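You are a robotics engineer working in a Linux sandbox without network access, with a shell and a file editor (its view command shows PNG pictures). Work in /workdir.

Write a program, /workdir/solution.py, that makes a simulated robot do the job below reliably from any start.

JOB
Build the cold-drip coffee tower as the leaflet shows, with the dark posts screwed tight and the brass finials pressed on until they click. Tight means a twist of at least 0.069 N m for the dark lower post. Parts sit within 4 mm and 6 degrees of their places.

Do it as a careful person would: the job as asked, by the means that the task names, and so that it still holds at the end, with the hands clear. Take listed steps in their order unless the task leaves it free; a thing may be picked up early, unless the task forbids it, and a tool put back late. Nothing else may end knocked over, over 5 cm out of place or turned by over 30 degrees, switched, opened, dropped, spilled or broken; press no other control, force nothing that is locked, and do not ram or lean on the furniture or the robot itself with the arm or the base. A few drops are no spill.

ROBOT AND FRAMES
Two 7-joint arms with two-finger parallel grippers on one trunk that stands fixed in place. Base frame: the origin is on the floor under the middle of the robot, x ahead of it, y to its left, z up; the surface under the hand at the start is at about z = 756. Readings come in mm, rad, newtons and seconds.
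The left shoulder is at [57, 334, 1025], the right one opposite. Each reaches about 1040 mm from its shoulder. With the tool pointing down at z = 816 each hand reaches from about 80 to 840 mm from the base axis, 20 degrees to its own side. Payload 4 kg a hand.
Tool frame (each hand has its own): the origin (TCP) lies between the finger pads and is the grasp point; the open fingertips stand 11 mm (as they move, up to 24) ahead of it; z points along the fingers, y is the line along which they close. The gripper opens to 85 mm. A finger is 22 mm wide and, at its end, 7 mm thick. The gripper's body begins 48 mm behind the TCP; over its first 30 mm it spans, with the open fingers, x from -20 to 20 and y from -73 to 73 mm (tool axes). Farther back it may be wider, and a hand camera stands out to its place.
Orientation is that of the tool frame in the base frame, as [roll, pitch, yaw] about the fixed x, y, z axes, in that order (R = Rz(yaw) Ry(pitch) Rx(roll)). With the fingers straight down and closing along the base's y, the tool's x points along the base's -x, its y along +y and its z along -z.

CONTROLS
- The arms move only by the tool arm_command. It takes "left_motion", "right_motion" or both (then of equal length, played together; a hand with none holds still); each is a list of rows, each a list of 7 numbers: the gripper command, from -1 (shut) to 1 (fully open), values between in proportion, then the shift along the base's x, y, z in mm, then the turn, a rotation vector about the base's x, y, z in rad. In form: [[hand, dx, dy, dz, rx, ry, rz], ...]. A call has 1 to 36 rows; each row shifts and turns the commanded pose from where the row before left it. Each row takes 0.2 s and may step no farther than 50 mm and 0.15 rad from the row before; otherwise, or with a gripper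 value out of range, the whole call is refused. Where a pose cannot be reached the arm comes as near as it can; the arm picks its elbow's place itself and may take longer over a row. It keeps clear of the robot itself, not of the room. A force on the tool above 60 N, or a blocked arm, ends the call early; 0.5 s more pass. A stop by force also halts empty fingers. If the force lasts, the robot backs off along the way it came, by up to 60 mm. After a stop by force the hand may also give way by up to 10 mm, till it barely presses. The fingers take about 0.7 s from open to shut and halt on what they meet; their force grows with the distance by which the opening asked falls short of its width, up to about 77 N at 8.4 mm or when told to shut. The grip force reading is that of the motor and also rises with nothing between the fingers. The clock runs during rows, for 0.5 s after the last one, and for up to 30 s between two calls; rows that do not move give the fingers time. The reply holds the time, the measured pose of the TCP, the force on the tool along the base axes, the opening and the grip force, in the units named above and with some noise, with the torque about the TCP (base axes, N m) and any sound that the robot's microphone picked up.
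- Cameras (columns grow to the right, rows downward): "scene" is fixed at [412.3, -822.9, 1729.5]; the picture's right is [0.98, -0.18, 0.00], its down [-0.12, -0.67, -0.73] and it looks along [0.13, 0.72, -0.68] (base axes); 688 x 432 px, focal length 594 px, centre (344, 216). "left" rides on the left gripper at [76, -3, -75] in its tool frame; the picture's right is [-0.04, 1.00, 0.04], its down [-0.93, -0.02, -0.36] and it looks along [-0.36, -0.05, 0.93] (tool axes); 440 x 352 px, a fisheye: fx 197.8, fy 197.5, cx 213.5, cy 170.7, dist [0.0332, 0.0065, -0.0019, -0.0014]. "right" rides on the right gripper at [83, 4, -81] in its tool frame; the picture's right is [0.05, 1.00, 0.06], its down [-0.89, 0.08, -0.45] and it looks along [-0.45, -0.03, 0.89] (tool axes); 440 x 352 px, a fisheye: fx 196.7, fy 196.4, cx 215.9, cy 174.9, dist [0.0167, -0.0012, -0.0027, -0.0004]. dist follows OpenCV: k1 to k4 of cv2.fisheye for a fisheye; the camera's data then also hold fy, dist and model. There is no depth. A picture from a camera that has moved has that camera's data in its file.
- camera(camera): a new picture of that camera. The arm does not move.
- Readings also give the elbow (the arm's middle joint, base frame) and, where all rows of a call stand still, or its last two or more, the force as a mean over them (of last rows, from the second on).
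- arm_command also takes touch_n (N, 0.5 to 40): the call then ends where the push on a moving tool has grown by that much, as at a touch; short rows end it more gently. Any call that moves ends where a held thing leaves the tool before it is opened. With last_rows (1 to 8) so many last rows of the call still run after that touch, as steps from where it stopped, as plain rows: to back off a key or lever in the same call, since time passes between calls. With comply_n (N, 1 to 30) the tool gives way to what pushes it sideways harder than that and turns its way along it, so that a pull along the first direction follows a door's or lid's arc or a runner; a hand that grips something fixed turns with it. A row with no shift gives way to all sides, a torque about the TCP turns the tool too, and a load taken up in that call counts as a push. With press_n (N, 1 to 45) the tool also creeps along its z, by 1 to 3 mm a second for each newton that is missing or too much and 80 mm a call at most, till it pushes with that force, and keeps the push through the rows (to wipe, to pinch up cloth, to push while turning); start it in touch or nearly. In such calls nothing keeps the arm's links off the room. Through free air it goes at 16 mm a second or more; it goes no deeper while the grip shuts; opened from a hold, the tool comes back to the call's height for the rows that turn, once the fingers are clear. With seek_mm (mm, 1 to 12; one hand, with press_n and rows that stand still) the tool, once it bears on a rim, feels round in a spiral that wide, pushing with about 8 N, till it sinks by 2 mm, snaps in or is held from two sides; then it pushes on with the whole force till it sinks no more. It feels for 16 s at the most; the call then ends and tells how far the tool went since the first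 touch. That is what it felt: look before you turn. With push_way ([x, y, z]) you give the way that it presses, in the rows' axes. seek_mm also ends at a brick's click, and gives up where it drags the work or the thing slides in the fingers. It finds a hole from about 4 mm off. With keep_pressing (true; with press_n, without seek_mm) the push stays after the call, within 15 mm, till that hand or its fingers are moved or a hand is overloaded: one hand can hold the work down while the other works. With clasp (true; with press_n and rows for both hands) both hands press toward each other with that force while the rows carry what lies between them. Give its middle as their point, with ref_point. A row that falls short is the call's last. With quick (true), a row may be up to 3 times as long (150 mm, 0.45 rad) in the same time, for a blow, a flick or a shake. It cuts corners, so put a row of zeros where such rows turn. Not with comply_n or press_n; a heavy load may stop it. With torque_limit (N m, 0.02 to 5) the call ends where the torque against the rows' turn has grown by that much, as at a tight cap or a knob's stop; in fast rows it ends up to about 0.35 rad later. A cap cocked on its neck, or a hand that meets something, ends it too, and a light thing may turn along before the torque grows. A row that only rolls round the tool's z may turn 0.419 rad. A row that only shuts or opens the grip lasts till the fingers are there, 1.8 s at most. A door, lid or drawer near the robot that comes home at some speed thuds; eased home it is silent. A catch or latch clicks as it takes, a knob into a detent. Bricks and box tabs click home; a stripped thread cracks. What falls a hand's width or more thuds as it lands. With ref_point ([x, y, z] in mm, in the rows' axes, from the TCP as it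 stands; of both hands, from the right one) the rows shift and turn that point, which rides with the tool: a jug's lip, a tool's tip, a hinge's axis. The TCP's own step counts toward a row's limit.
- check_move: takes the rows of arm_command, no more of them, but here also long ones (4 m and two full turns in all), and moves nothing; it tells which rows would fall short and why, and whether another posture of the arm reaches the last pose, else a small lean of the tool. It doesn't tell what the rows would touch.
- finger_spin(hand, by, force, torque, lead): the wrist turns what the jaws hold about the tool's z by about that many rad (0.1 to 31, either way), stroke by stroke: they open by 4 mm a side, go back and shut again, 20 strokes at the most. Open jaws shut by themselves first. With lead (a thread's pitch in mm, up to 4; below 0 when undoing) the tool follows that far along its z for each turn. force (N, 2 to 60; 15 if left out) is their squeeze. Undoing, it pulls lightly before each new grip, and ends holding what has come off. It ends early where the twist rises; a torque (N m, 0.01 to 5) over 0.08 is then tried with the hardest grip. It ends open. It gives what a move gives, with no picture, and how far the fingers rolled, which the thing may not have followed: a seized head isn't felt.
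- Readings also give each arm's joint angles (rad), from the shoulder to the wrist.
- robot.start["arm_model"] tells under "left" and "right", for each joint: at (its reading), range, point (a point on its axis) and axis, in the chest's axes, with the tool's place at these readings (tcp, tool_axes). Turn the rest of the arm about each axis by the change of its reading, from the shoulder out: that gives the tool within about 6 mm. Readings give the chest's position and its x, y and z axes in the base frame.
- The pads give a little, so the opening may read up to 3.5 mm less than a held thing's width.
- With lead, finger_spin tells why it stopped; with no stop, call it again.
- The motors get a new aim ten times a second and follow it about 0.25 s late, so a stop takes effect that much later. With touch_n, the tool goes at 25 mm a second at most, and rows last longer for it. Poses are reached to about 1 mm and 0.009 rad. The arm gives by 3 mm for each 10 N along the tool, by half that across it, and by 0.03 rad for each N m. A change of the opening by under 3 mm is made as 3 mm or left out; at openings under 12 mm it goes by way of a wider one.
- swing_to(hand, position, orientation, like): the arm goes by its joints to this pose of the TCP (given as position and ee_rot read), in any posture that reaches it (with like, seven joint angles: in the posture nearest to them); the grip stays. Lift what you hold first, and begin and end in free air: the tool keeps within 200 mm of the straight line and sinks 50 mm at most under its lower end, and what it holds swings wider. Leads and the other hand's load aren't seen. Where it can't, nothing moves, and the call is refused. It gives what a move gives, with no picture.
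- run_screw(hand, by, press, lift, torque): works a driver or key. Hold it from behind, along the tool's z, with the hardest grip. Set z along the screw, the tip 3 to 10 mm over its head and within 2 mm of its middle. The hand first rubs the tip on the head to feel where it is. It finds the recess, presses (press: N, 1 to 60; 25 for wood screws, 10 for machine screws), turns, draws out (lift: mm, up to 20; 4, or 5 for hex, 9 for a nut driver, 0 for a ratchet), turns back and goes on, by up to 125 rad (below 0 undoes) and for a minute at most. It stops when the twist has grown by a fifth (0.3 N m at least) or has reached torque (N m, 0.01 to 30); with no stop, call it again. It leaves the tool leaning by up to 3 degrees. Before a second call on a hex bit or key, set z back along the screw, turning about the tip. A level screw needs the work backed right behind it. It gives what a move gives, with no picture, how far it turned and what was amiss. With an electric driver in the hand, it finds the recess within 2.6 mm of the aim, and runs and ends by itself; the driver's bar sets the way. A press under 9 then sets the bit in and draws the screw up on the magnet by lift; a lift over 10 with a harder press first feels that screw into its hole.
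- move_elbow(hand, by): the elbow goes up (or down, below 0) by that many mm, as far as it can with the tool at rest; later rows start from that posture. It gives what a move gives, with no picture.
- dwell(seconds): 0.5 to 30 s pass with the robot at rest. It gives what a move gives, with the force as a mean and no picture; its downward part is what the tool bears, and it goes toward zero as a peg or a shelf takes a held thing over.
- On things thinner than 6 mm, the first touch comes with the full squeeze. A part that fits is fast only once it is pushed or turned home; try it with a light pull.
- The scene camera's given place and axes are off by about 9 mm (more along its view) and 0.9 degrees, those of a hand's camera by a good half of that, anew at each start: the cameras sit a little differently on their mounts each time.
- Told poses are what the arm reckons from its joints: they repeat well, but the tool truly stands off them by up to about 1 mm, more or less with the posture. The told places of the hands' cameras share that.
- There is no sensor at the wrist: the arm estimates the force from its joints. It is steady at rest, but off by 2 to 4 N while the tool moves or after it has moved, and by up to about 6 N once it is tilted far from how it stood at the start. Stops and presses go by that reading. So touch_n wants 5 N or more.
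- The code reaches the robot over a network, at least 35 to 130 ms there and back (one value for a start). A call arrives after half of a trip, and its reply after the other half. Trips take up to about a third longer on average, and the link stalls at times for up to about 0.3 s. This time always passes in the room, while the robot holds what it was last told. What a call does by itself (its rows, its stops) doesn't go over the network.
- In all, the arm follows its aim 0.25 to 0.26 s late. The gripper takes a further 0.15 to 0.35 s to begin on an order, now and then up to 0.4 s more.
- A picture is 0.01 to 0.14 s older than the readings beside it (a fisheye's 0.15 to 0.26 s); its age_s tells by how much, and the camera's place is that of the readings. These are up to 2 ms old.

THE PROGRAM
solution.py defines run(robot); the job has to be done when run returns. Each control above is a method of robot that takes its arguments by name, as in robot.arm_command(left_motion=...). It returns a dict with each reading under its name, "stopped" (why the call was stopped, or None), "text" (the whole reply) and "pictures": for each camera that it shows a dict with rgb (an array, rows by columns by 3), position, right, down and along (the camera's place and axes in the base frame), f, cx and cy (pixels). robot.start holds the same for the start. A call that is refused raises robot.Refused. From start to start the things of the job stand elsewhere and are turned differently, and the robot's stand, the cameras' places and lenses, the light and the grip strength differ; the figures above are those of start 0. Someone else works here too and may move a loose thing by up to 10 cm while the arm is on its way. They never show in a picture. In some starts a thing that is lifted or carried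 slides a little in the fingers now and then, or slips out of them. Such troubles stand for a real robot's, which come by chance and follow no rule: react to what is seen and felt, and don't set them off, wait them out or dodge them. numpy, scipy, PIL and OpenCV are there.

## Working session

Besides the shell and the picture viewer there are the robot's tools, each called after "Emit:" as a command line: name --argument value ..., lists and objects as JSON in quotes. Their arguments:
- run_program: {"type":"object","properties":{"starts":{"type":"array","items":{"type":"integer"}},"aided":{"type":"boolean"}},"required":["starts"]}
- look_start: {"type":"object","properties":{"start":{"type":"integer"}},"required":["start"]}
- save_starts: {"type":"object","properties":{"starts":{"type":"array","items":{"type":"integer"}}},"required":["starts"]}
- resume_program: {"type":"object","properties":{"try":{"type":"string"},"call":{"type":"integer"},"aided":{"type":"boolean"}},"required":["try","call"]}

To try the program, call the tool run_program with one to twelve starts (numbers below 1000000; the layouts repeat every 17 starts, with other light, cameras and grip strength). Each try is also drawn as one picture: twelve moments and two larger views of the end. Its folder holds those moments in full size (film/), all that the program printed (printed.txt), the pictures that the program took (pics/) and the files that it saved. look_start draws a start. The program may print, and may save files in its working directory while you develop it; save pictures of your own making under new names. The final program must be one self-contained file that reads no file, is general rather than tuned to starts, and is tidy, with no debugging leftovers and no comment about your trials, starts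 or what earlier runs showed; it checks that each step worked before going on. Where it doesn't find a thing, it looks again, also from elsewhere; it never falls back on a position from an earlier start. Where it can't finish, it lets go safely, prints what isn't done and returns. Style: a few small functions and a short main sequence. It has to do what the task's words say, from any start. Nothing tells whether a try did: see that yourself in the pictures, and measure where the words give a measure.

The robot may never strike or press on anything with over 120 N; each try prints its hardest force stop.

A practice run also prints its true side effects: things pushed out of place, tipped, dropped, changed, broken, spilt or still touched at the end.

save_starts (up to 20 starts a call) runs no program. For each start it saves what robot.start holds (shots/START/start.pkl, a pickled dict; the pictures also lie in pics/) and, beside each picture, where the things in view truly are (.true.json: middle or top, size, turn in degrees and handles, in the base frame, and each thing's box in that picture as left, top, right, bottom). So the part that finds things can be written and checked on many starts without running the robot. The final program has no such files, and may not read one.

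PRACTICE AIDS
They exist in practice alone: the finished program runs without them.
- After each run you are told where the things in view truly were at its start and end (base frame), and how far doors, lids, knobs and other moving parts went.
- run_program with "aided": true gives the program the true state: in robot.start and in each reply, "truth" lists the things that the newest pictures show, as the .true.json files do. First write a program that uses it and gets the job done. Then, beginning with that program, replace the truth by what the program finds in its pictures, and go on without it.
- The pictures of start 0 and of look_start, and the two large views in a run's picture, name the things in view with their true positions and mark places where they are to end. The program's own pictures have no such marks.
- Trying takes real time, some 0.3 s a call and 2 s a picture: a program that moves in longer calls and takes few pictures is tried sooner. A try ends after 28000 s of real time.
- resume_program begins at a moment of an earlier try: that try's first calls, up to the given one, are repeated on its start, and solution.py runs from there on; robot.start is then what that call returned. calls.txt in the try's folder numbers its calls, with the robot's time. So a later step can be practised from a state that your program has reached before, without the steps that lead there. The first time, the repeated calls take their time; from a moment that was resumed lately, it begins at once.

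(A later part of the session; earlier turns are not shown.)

Emit:
run_program --starts '[18,23,24,25,26,28,29,30,31,32,33,34]' --aided true

```text
start 18: the program ran to its end; ended at 1616 s after 592 calls; force stops 0; side effects: none; picture: runs/021_start18/film.png
truly, at the start (base frame, mm): tower base middle [555.0, 215.0, 785.0], turned -77.0 degrees; pale upper post middle [567.0, 56.0, 831.0], turned -77.0 degrees; pale upper post middle [583.0, 19.0, 831.0], turned -126.0 degrees; pale upper post middle [601.0, -66.0, 831.0], turned -130.0 degrees; round shelf middle [601.0, 406.0, 784.0], turned -77.0 degrees; round shelf middle [453.0, 490.0, 784.0], turned 118.0 degrees; small glass carafe middle [436.0, 339.0, 806.0], turned -77.0 degrees; china funnel middle [712.0, 18.0, 780.0], turned 136.0 degrees; glass brew chamber middle [657.0, 49.0, 808.0], turned 151.0 degrees; lift-out filter middle [807.0, -14.0, 803.0], turned -8.0 degrees; glass water globe middle [601.0, 556.0, 812.0], turned -77.0 degrees; globe lid middle [739.0, -100.0, 782.0], turned 120.0 degrees; dark lower post middle [495.0, 40.0, 839.0], turned -77.0 degrees; brass finial middle [502.0, -138.0, 780.0], turned -21.0 degrees; dark lower post middle [483.0, -4.0, 839.0], turned -107.0 degrees; brass finial middle [640.0, -63.0, 780.0], turned -124.0 degrees
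truly, at the end (base frame, mm): tower base middle [555.0, 215.0, 785.0], turned -77.0 degrees; pale upper post middle [513.0, 260.0, 964.0], turned -53.0 degrees; pale upper post middle [538.0, 157.0, 964.0], turned -61.0 degrees; round shelf middle [555.0, 215.0, 897.0], turned 164.0 degrees; round shelf middle [555.0, 215.0, 1013.0], turned -77.0 degrees; glass brew chamber middle [556.0, 215.0, 924.0], turned 84.0 degrees; glass water globe middle [555.0, 216.0, 1044.0], turned -174.0 degrees; globe lid middle [555.0, 216.0, 1095.0], turned -137.0 degrees; brass finial middle [500.0, 186.0, 911.0], turned 75.0 degrees; dark lower post middle [537.0, 157.0, 859.0], turned -78.0 degrees; brass finial middle [614.0, 229.0, 1029.0], turned -91.0 degrees; brass finial middle [539.0, 156.0, 1033.0], turned -177.0 degrees

start 23: the program ran to its end; ended at 1760 s after 612 calls; force stops 0; side effects: none; picture: runs/021_start23/film.png
truly, at the start (base frame, mm): tower base middle [561.0, 142.0, 773.0], turned -88.0 degrees; pale upper post middle [554.0, -36.0, 821.0], turned 125.0 degrees; pale upper post middle [544.0, -93.0, 821.0], turned 29.0 degrees; pale upper post middle [524.0, -144.0, 821.0], turned -103.0 degrees; round shelf middle [647.0, 328.0, 772.0], turned -88.0 degrees; round shelf middle [492.0, 425.0, 772.0], turned -24.0 degrees; small glass carafe middle [465.0, 293.0, 795.0], turned -88.0 degrees; china funnel middle [741.0, -134.0, 768.0], turned 166.0 degrees; glass brew chamber middle [688.0, 38.0, 797.0], turned -25.0 degrees; lift-out filter middle [661.0, -76.0, 803.0], turned 153.0 degrees; glass water globe middle [677.0, 482.0, 802.0], turned -88.0 degrees; globe lid middle [680.0, -197.0, 770.0], turned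 -167.0 degrees; dark lower post middle [444.0, -38.0, 829.0], turned -83.0 degrees; brass finial middle [596.0, -146.0, 768.0], turned -44.0 degrees; dark lower post middle [458.0, -74.0, 829.0], turned -86.0 degrees; brass finial middle [495.0, -221.0, 768.0], turned -105.0 degrees
truly, at the end (base frame, mm): tower base middle [562.0, 143.0, 773.0], turned -88.0 degrees; pale upper post middle [528.0, 197.0, 960.0], turned 156.0 degrees; pale upper post middle [532.0, 86.0, 960.0], turned 83.0 degrees; pale upper post middle [625.0, 145.0, 960.0], turned -53.0 degrees; round shelf middle [562.0, 143.0, 890.0], turned -88.0 degrees; round shelf middle [562.0, 143.0, 1011.0], turned 152.0 degrees; small glass carafe middle [562.0, 143.0, 817.0], turned 134.0 degrees; glass brew chamber middle [561.0, 142.0, 919.0], turned -103.0 degrees; lift-out filter middle [561.0, 143.0, 929.0], turned 145.0 degrees; glass water globe middle [563.0, 142.0, 1044.0], turned -76.0 degrees; globe lid middle [562.0, 143.0, 1096.0], turned 165.0 degrees; dark lower post middle [528.0, 197.0, 850.0], turned -44.0 degrees; brass finial middle [532.0, 86.0, 1028.0], turned -112.0 degrees; dark lower post middle [532.0, 86.0, 850.0], turned 104.0 degrees; brass finial middle [625.0, 145.0, 1029.0], turned -67.0 degrees; dark lower post middle [625.0, 145.0, 850.0], turned -39.0 degrees

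start 24: the program ran to its end; ended at 1714 s after 598 calls; force stops 0; side effects: none; picture: runs/021_start24/film.png
truly, at the start (base frame, mm): tower base middle [557.0, 137.0, 775.0], turned -81.0 degrees; pale upper post middle [560.0, -24.0, 822.0], turned -81.0 degrees; pale upper post middle [570.0, -67.0, 822.0], turned 153.0 degrees; pale upper post middle [570.0, -146.0, 822.0], turned 144.0 degrees; round shelf middle [616.0, 327.0, 774.0], turned -81.0 degrees; round shelf middle [449.0, 422.0, 774.0], turned 77.0 degrees; small glass carafe middle [445.0, 271.0, 797.0], turned -81.0 degrees; china funnel middle [601.0, -201.0, 771.0], turned -29.0 degrees; glass brew chamber middle [698.0, 90.0, 798.0], turned 159.0 degrees; lift-out filter middle [796.0, -87.0, 793.0], turned -38.0 degrees; glass water globe middle [626.0, 479.0, 803.0], turned -81.0 degrees; globe lid middle [734.0, -153.0, 772.0], turned 166.0 degrees; dark lower post middle [486.0, -36.0, 830.0], turned -81.0 degrees; brass finial middle [469.0, -100.0, 770.0], turned -174.0 degrees; dark lower post middle [502.0, -104.0, 830.0], turned -113.0 degrees; brass finial middle [529.0, -90.0, 770.0], turned -76.0 degrees
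truly, at the end (base frame, mm): tower base middle [556.0, 137.0, 775.0], turned -81.0 degrees; pale upper post middle [533.0, 79.0, 957.0], turned -12.0 degrees; round shelf middle [556.0, 136.0, 889.0], turned 39.0 degrees; round shelf middle [555.0, 137.0, 1006.0], turned 159.0 degrees; small glass carafe middle [556.0, 137.0, 817.0], turned -101.0 degrees; glass brew chamber middle [556.0, 135.0, 916.0], turned 77.0 degrees; glass water globe middle [555.0, 137.0, 1038.0], turned -52.0 degrees; globe lid middle [556.0, 137.0, 1089.0], turned -95.0 degrees; brass finial middle [533.0, 79.0, 1022.0], turned 115.0 degrees; dark lower post middle [533.0, 79.0, 850.0], turned 28.0 degrees; brass finial middle [517.0, 185.0, 1022.0], turned -57.0 degrees; brass finial middle [616.0, 146.0, 1022.0], turned -171.0 degrees

start 25: the program ran to its end; ended at 1856 s after 629 calls; force stops 0; side effects: none; picture: runs/021_start25/film.png
truly, at the start (base frame, mm): tower base middle [622.0, -114.0, 789.0], turned -95.0 degrees; pale upper post middle [586.0, -270.0, 836.0], turned -95.0 degrees; pale upper post middle [569.0, -323.0, 836.0], turned 79.0 degrees; pale upper post middle [561.0, -361.0, 836.0], turned 53.0 degrees; round shelf middle [725.0, 55.0, 788.0], turned -95.0 degrees; round shelf middle [586.0, 193.0, 788.0], turned -162.0 degrees; small glass carafe middle [546.0, 42.0, 811.0], turned -95.0 degrees; china funnel middle [663.0, -344.0, 785.0], turned 37.0 degrees; glass brew chamber middle [822.0, -202.0, 802.0], turned -85.0 degrees; lift-out filter middle [621.0, -466.0, 818.0], turned 93.0 degrees; glass water globe middle [772.0, 199.0, 817.0], turned -95.0 degrees; globe lid middle [701.0, -438.0, 787.0], turned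 -77.0 degrees; dark lower post middle [511.0, -264.0, 843.0], turned -95.0 degrees; brass finial middle [614.0, -304.0, 784.0], turned 157.0 degrees; dark lower post middle [501.0, -310.0, 843.0], turned -38.0 degrees; brass finial middle [723.0, -312.0, 784.0], turned -112.0 degrees
truly, at the end (base frame, mm): tower base middle [623.0, -114.0, 789.0], turned -95.0 degrees; pale upper post middle [587.0, -164.0, 970.0], turned -140.0 degrees; pale upper post middle [684.0, -119.0, 970.0], turned 54.0 degrees; pale upper post middle [597.0, -58.0, 970.0], turned 7.0 degrees; round shelf middle [623.0, -114.0, 1019.0], turned -95.0 degrees; round shelf middle [622.0, -114.0, 902.0], turned 145.0 degrees; small glass carafe middle [623.0, -115.0, 831.0], turned -170.0 degrees; glass brew chamber middle [622.0, -114.0, 930.0], turned -134.0 degrees; glass water globe middle [624.0, -114.0, 1051.0], turned -81.0 degrees; globe lid middle [625.0, -114.0, 1102.0], turned 8.0 degrees; dark lower post middle [587.0, -164.0, 864.0], turned -161.0 degrees; brass finial middle [587.0, -164.0, 1035.0], turned 142.0 degrees; brass finial middle [684.0, -119.0, 1035.0], turned -118.0 degrees; brass finial middle [597.0, -58.0, 1035.0], turned 175.0 degrees

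start 26: the program ran to its end; ended at 1848 s after 604 calls; force stops 0; side effects: none; picture: runs/021_start26/film.png
truly, at the start (base frame, mm): tower base middle [615.0, 54.0, 786.0], turned -85.0 degrees; pale upper post middle [605.0, -133.0, 834.0], turned -92.0 degrees; pale upper post middle [621.0, -183.0, 834.0], turned -77.0 degrees; pale upper post middle [590.0, -239.0, 834.0], turned 175.0 degrees; round shelf middle [689.0, 243.0, 785.0], turned -85.0 degrees; round shelf middle [526.0, 349.0, 785.0], turned -127.0 degrees; small glass carafe middle [511.0, 198.0, 808.0], turned -85.0 degrees; china funnel middle [805.0, -147.0, 781.0], turned 120.0 degrees; glass brew chamber middle [837.0, -65.0, 801.0], turned 86.0 degrees; lift-out filter middle [661.0, -155.0, 816.0], turned -7.0 degrees; glass water globe middle [711.0, 397.0, 814.0], turned -85.0 degrees; globe lid middle [743.0, -279.0, 783.0], turned 36.0 degrees; dark lower post middle [531.0, -131.0, 842.0], turned -90.0 degrees; brass finial middle [713.0, -219.0, 781.0], turned -94.0 degrees; dark lower post middle [520.0, -185.0, 842.0], turned 86.0 degrees; brass finial middle [726.0, -113.0, 781.0], turned 61.0 degrees
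truly, at the end (base frame, mm): tower base middle [615.0, 54.0, 786.0], turned -86.0 degrees; pale upper post middle [678.0, 59.0, 972.0], turned -87.0 degrees; pale upper post middle [580.0, 106.0, 972.0], turned -103.0 degrees; pale upper post middle [588.0, -3.0, 972.0], turned 140.0 degrees; round shelf middle [616.0, 54.0, 902.0], turned -86.0 degrees; round shelf middle [616.0, 54.0, 1022.0], turned 34.0 degrees; small glass carafe middle [616.0, 54.0, 829.0], turned -160.0 degrees; glass brew chamber middle [616.0, 54.0, 930.0], turned 176.0 degrees; lift-out filter middle [616.0, 53.0, 941.0], turned 7.0 degrees; glass water globe middle [616.0, 54.0, 1055.0], turned -140.0 degrees; globe lid middle [616.0, 53.0, 1107.0], turned 10.0 degrees; dark lower post middle [580.0, 106.0, 863.0], turned -172.0 degrees; brass finial middle [580.0, 106.0, 1039.0], turned -91.0 degrees; dark lower post middle [588.0, -3.0, 863.0], turned -115.0 degrees; brass finial middle [588.0, -3.0, 1039.0], turned 76.0 degrees; dark lower post middle [678.0, 59.0, 863.0], turned 58.0 degrees

start 28: the program ran to its end; ended at 1562 s after 568 calls; force stops 0; side effects: none; picture: runs/021_start28/film.png
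truly, at the start (base frame, mm): tower base middle [528.0, -163.0, 788.0], turned -102.0 degrees; pale upper post middle [471.0, -316.0, 835.0], turned -102.0 degrees; pale upper post middle [461.0, -348.0, 835.0], turned 178.0 degrees; pale upper post middle [467.0, -418.0, 835.0], turned 124.0 degrees; round shelf middle [655.0, -6.0, 787.0], turned -102.0 degrees; round shelf middle [550.0, 141.0, 787.0], turned -120.0 degrees; small glass carafe middle [472.0, 5.0, 810.0], turned -102.0 degrees; china funnel middle [583.0, -457.0, 783.0], turned -100.0 degrees; glass brew chamber middle [657.0, -268.0, 811.0], turned 98.0 degrees; lift-out filter middle [665.0, -463.0, 806.0], turned 19.0 degrees; glass water globe middle [721.0, 133.0, 816.0], turned -102.0 degrees; globe lid middle [570.0, -536.0, 785.0], turned 51.0 degrees; dark lower post middle [396.0, -300.0, 843.0], turned -102.0 degrees; brass finial middle [534.0, -355.0, 783.0], turned 149.0 degrees; dark lower post middle [395.0, -358.0, 843.0], turned -40.0 degrees; brass finial middle [305.0, -513.0, 771.0], turned 110.0 degrees
truly, at the end (base frame, mm): tower base middle [529.0, -162.0, 788.0], turned -102.0 degrees; pale upper post middle [590.0, -175.0, 972.0], turned -175.0 degrees; pale upper post middle [509.0, -103.0, 972.0], turned 135.0 degrees; pale upper post middle [487.0, -209.0, 972.0], turned -98.0 degrees; round shelf middle [529.0, -163.0, 903.0], turned 138.0 degrees; round shelf middle [529.0, -162.0, 1022.0], turned -102.0 degrees; small glass carafe middle [529.0, -163.0, 831.0], turned -176.0 degrees; glass brew chamber middle [529.0, -162.0, 931.0], turned 163.0 degrees; glass water globe middle [529.0, -162.0, 1055.0], turned 166.0 degrees; globe lid middle [530.0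, -163.0, 1106.0], turned 168.0 degrees; dark lower post middle [487.0, -209.0, 864.0], turned 134.0 degrees; brass finial middle [487.0, -209.0, 1039.0], turned -172.0 degrees; dark lower post middle [509.0, -103.0, 864.0], turned 88.0 degrees; brass finial middle [590.0, -175.0, 1039.0], turned -72.0 degrees; dark lower post middle [590.0, -176.0, 864.0], turned 146.0 degrees; brass finial middle [510.0, -103.0, 1039.0], turned 24.0 degrees

start 29: the program ran to its end; ended at 2026 s after 625 calls; force stops 0; side effects: none; picture: runs/021_start29/film.png
truly, at the start (base frame, mm): tower base middle [625.0, 98.0, 793.0], turned -88.0 degrees; pale upper post middle [579.0, -71.0, 843.0], turned -118.0 degrees; pale upper post middle [617.0, -122.0, 843.0], turned -129.0 degrees; pale upper post middle [599.0, -198.0, 843.0], turned 137.0 degrees; round shelf middle [712.0, 291.0, 792.0], turned -88.0 degrees; round shelf middle [559.0, 397.0, 792.0], turned -117.0 degrees; small glass carafe middle [524.0, 254.0, 816.0], turned -88.0 degrees; china funnel middle [765.0, -128.0, 788.0], turned -120.0 degrees; glass brew chamber middle [771.0, 69.0, 818.0], turned -95.0 degrees; lift-out filter middle [855.0, -182.0, 812.0], turned -34.0 degrees; glass water globe middle [743.0, 451.0, 823.0], turned -88.0 degrees; globe lid middle [690.0, -141.0, 790.0], turned 158.0 degrees; dark lower post middle [539.0, -80.0, 851.0], turned 21.0 degrees; brass finial middle [667.0, -265.0, 788.0], turned 168.0 degrees; dark lower post middle [536.0, -145.0, 851.0], turned 145.0 degrees; brass finial middle [553.0, -280.0, 788.0], turned 156.0 degrees
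truly, at the end (base frame, mm): tower base middle [625.0, 98.0, 793.0], turned -88.0 degrees; pale upper post middle [594.0, 39.0, 987.0], turned -36.0 degrees; pale upper post middle [691.0, 101.0, 987.0], turned -161.0 degrees; round shelf middle [626.0, 97.0, 1039.0], turned -88.0 degrees; round shelf middle [626.0, 97.0, 914.0], turned 32.0 degrees; small glass carafe middle [626.0, 99.0, 838.0], turned 78.0 degrees; glass brew chamber middle [626.0, 98.0, 944.0], turned -82.0 degrees; lift-out filter middle [624.0, 97.0, 954.0], turned 68.0 degrees; glass water globe middle [626.0, 97.0, 1074.0], turned -176.0 degrees; globe lid middle [627.0, 98.0, 1128.0], turned 161.0 degrees; brass finial middle [590.0, 153.0, 1057.0], turned 126.0 degrees; brass finial middle [594.0, 39.0, 1057.0], turned 169.0 degrees; dark lower post middle [594.0, 39.0, 873.0], turned 31.0 degrees; brass finial middle [691.0, 101.0, 1057.0], turned -15.0 degrees

start 30: the program ran to its end; ended at 1767 s after 602 calls; force stops 0; side effects: none; picture: runs/021_start30/film.png
truly, at the start (base frame, mm): tower base middle [486.0, 36.0, 791.0], turned -101.0 degrees; pale upper post middle [431.0, -120.0, 839.0], turned -101.0 degrees; pale upper post middle [422.0, -152.0, 839.0], turned 88.0 degrees; pale upper post middle [417.0, -220.0, 839.0], turned -5.0 degrees; round shelf middle [611.0, 198.0, 790.0], turned -101.0 degrees; round shelf middle [502.0, 334.0, 790.0], turned 103.0 degrees; small glass carafe middle [426.0, 204.0, 813.0], turned -101.0 degrees; china funnel middle [643.0, -269.0, 775.0], turned -169.0 degrees; glass brew chamber middle [575.0, -109.0, 814.0], turned 78.0 degrees; lift-out filter middle [457.0, -166.0, 821.0], turned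 -46.0 degrees; glass water globe middle [674.0, 340.0, 819.0], turned -101.0 degrees; globe lid middle [348.0, -297.0, 788.0], turned -2.0 degrees; dark lower post middle [359.0, -128.0, 847.0], turned -105.0 degrees; brass finial middle [450.0, -273.0, 786.0], turned 19.0 degrees; dark lower post middle [350.0, -178.0, 847.0], turned 84.0 degrees; brass finial middle [288.0, -172.0, 774.0], turned 35.0 degrees
truly, at the end (base frame, mm): tower base middle [486.0, 36.0, 791.0], turned -101.0 degrees; pale upper post middle [548.0, 24.0, 977.0], turned -12.0 degrees; pale upper post middle [465.0, 96.0, 977.0], turned 167.0 degrees; pale upper post middle [445.0, -12.0, 977.0], turned 134.0 degrees; round shelf middle [486.0, 36.0, 907.0], turned 139.0 degrees; round shelf middle [486.0, 36.0, 1028.0], turned -101.0 degrees; small glass carafe middle [486.0, 36.0, 834.0], turned -52.0 degrees; glass brew chamber middle [486.0, 36.0, 936.0], turned 155.0 degrees; lift-out filter middle [487.0, 36.0, 946.0], turned -47.0 degrees; glass water globe middle [486.0, 36.0, 1061.0], turned -82.0 degrees; globe lid middle [486.0, 35.0, 1113.0], turned 88.0 degrees; dark lower post middle [445.0, -12.0, 868.0], turned 109.0 degrees; brass finial middle [445.0, -12.0, 1045.0], turned 78.0 degrees; dark lower post middle [549.0, 24.0, 868.0], turned -5.0 degrees; brass finial middle [548.0, 24.0, 1045.0], turned 3.0 degrees; dark lower post middle [465.0, 96.0, 868.0], turned 17.0 degrees

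start 31: the program ran to its end; ended at 1750 s after 582 calls; force stops 0; side effects: none; picture: runs/021_start31/film.png
truly, at the start (base frame, mm): tower base middle [520.0, 45.0, 778.0], turned -89.0 degrees; pale upper post middle [487.0, -131.0, 828.0], turned -116.0 degrees; pale upper post middle [483.0, -204.0, 828.0], turned -1.0 degrees; pale upper post middle [507.0, -270.0, 828.0], turned -136.0 degrees; round shelf middle [611.0, 237.0, 777.0], turned -89.0 degrees; round shelf middle [458.0, 367.0, 777.0], turned -67.0 degrees; small glass carafe middle [422.0, 203.0, 801.0], turned -89.0 degrees; china funnel middle [730.0, -227.0, 767.0], turned 165.0 degrees; glass brew chamber middle [684.0, 20.0, 803.0], turned -166.0 degrees; lift-out filter middle [392.0, -256.0, 809.0], turned 32.0 degrees; glass water globe middle [644.0, 396.0, 808.0], turned -89.0 degrees; globe lid middle [644.0, -297.0, 775.0], turned 75.0 degrees; dark lower post middle [409.0, -122.0, 836.0], turned -26.0 degrees; brass finial middle [452.0, -319.0, 773.0], turned -148.0 degrees; dark lower post middle [395.0, -198.0, 836.0], turned 128.0 degrees; brass finial middle [507.0, -312.0, 773.0], turned 112.0 degrees
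truly, at the end (base frame, mm): tower base middle [519.0, 44.0, 778.0], turned -90.0 degrees; pale upper post middle [585.0, 43.0, 971.0], turned 39.0 degrees; pale upper post middle [486.0, -13.0, 971.0], turned -177.0 degrees; round shelf middle [519.0, 43.0, 899.0], turned 150.0 degrees; round shelf middle [519.0, 43.0, 1024.0], turned 30.0 degrees; small glass carafe middle [520.0, 44.0, 823.0], turned -18.0 degrees; glass brew chamber middle [519.0, 43.0, 929.0], turned 165.0 degrees; lift-out filter middle [520.0, 43.0, 939.0], turned 162.0 degrees; glass water globe middle [520.0, 44.0, 1058.0], turned -69.0 degrees; globe lid middle [520.0, 43.0, 1113.0], turned 35.0 degrees; dark lower post middle [486.0, -13.0, 858.0], turned -45.0 degrees; brass finial middle [585.0, 43.0, 1042.0], turned -118.0 degrees; brass finial middle [486.0, 101.0, 1042.0], turned 132.0 degrees; dark lower post middle [486.0, 101.0, 858.0], turned 161.0 degrees; brass finial middle [486.0, -13.0, 1042.0], turned 81.0 degrees

start 32: the program ran to its end; ended at 1897 s after 620 calls; force stops 0; side effects: none; picture: runs/021_start32/film.png
truly, at the start (base frame, mm): tower base middle [479.0, 196.0, 788.0], turned -82.0 degrees; pale upper post middle [478.0, 33.0, 835.0], turned -82.0 degrees; pale upper post middle [460.0, -26.0, 835.0], turned -32.0 degrees; pale upper post middle [499.0, -91.0, 835.0], turned 127.0 degrees; round shelf middle [542.0, 387.0, 787.0], turned -82.0 degrees; round shelf middle [362.0, 484.0, 787.0], turned 147.0 degrees; small glass carafe middle [368.0, 333.0, 809.0], turned -82.0 degrees; china funnel middle [646.0, -145.0, 783.0], turned -48.0 degrees; glass brew chamber middle [558.0, 86.0, 811.0], turned -75.0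 degrees; lift-out filter middle [532.0, -12.0, 817.0], turned -173.0 degrees; glass water globe middle [556.0, 540.0, 816.0], turned -82.0 degrees; globe lid middle [501.0, -143.0, 785.0], turned 58.0 degrees; dark lower post middle [403.0, 22.0, 843.0], turned -82.0 degrees; brass finial middle [417.0, -188.0, 782.0], turned 179.0 degrees; dark lower post middle [401.0, -22.0, 843.0], turned 50.0 degrees; brass finial middle [398.0, -134.0, 782.0], turned 138.0 degrees
truly, at the end (base frame, mm): tower base middle [479.0, 197.0, 788.0], turned -83.0 degrees; pale upper post middle [455.0, 139.0, 971.0], turned -135.0 degrees; round shelf middle [479.0, 197.0, 902.0], turned -83.0 degrees; round shelf middle [479.0, 197.0, 1021.0], turned -83.0 degrees; small glass carafe middle [479.0, 195.0, 830.0], turned 164.0 degrees; glass brew chamber middle [478.0, 196.0, 930.0], turned 23.0 degrees; glass water globe middle [479.0, 196.0, 1054.0], turned 143.0 degrees; globe lid middle [479.0, 197.0, 1105.0], turned 105.0 degrees; dark lower post middle [455.0, 139.0, 864.0], turned -29.0 degrees; brass finial middle [455.0, 139.0, 1038.0], turned 163.0 degrees; brass finial middle [441.0, 246.0, 1038.0], turned 174.0 degrees; brass finial middle [541.0, 204.0, 1038.0], turned -40.0 degrees

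start 33: the program ran to its end; ended at 1852 s after 611 calls; force stops 0; side effects: none; picture: runs/021_start33/film.png
truly, at the start (base frame, mm): tower base middle [549.0, -137.0, 784.0], turned -101.0 degrees; pale upper post middle [494.0, -291.0, 831.0], turned -101.0 degrees; pale upper post middle [471.0, -336.0, 831.0], turned -100.0 degrees; pale upper post middle [485.0, -409.0, 831.0], turned 169.0 degrees; round shelf middle [672.0, 23.0, 783.0], turned -101.0 degrees; round shelf middle [553.0, 175.0, 783.0], turned 72.0 degrees; small glass carafe middle [489.0, 30.0, 806.0], turned -101.0 degrees; china funnel middle [578.0, -504.0, 779.0], turned -137.0 degrees; glass brew chamber middle [672.0, -237.0, 807.0], turned -125.0 degrees; lift-out filter middle [560.0, -339.0, 813.0], turned -175.0 degrees; glass water globe middle [735.0, 164.0, 812.0], turned -101.0 degrees; globe lid middle [628.0, -422.0, 781.0], turned 10.0 degrees; dark lower post middle [420.0, -276.0, 839.0], turned -101.0 degrees; brass finial middle [514.0, -508.0, 779.0], turned 32.0 degrees; dark lower post middle [405.0, -356.0, 839.0], turned -52.0 degrees; brass finial middle [354.0, -331.0, 765.0], turned 83.0 degrees
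truly, at the end (base frame, mm): tower base middle [548.0, -136.0, 784.0], turned -101.0 degrees; pale upper post middle [506.0, -183.0, 968.0], turned 57.0 degrees; pale upper post middle [609.0, -147.0, 968.0], turned -171.0 degrees; pale upper post middle [527.0, -76.0, 968.0], turned -63.0 degrees; round shelf middle [548.0, -135.0, 1018.0], turned -101.0 degrees; round shelf middle [548.0, -136.0, 899.0], turned -102.0 degrees; small glass carafe middle [548.0, -136.0, 827.0], turned -173.0 degrees; glass brew chamber middle [547.0, -136.0, 927.0], turned 173.0 degrees; lift-out filter middle [548.0, -136.0, 937.0], turned 114.0 degrees; glass water globe middle [548.0, -135.0, 1050.0], turned -102.0 degrees; globe lid middle [548.0, -134.0, 1102.0], turned -111.0 degrees; dark lower post middle [506.0, -183.0, 860.0], turned -3.0 degrees; brass finial middle [527.0, -76.0, 1034.0], turned 81.0 degrees; dark lower post middle [527.0, -76.0, 860.0], turned 46.0 degrees; brass finial middle [506.0, -183.0, 1034.0], turned -77.0 degrees; dark lower post middle [609.0, -148.0, 860.0], turned -39.0 degrees

start 34: the program ran to its end; ended at 1878 s after 621 calls; force stops 0; side effects: none; picture: runs/021_start34/film.png
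truly, at the start (base frame, mm): tower base middle [593.0, 133.0, 786.0], turned -78.0 degrees; pale upper post middle [604.0, -50.0, 835.0], turned -129.0 degrees; pale upper post middle [626.0, -118.0, 835.0], turned 119.0 degrees; pale upper post middle [631.0, -172.0, 835.0], turned -73.0 degrees; round shelf middle [645.0, 338.0, 785.0], turned -78.0 degrees; round shelf middle [459.0, 419.0, 785.0], turned 155.0 degrees; small glass carafe middle [467.0, 268.0, 809.0], turned -78.0 degrees; china funnel middle [761.0, -85.0, 781.0], turned -117.0 degrees; glass brew chamber middle [709.0, 203.0, 810.0], turned -100.0 degrees; lift-out filter middle [770.0, -18.0, 817.0], turned 135.0 degrees; glass water globe middle [646.0, 499.0, 815.0], turned -78.0 degrees; globe lid middle [670.0, -66.0, 783.0], turned -101.0 degrees; dark lower post middle [543.0, -53.0, 843.0], turned 112.0 degrees; brass finial middle [829.0, -139.0, 780.0], turned 96.0 degrees; dark lower post middle [535.0, -127.0, 843.0], turned 48.0 degrees; brass finial middle [685.0, -143.0, 780.0], turned -178.0 degrees
truly, at the end (base frame, mm): tower base middle [592.0, 134.0, 786.0], turned -78.0 degrees; pale upper post middle [656.0, 147.0, 978.0], turned 150.0 degrees; pale upper post middle [571.0, 71.0, 978.0], turned -91.0 degrees; round shelf middle [592.0, 133.0, 906.0], turned -79.0 degrees; round shelf middle [592.0, 134.0, 1030.0], turned -79.0 degrees; small glass carafe middle [594.0, 132.0, 830.0], turned -31.0 degrees; glass brew chamber middle [592.0, 133.0, 935.0], turned -100.0 degrees; lift-out filter middle [592.0, 134.0, 946.0], turned -174.0 degrees; glass water globe middle [592.0, 134.0, 1065.0], turned -66.0 degrees; globe lid middle [593.0, 134.0, 1119.0], turned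 -90.0 degrees; dark lower post middle [571.0, 71.0, 865.0], turned -86.0 degrees; brass finial middle [548.0, 183.0, 1049.0], turned -146.0 degrees; brass finial middle [571.0, 71.0, 1048.0], turned 173.0 degrees; dark lower post middle [656.0, 147.0, 865.0], turned 64.0 degrees; brass finial middle [656.0, 147.0, 1048.0], turned -94.0 degrees
```

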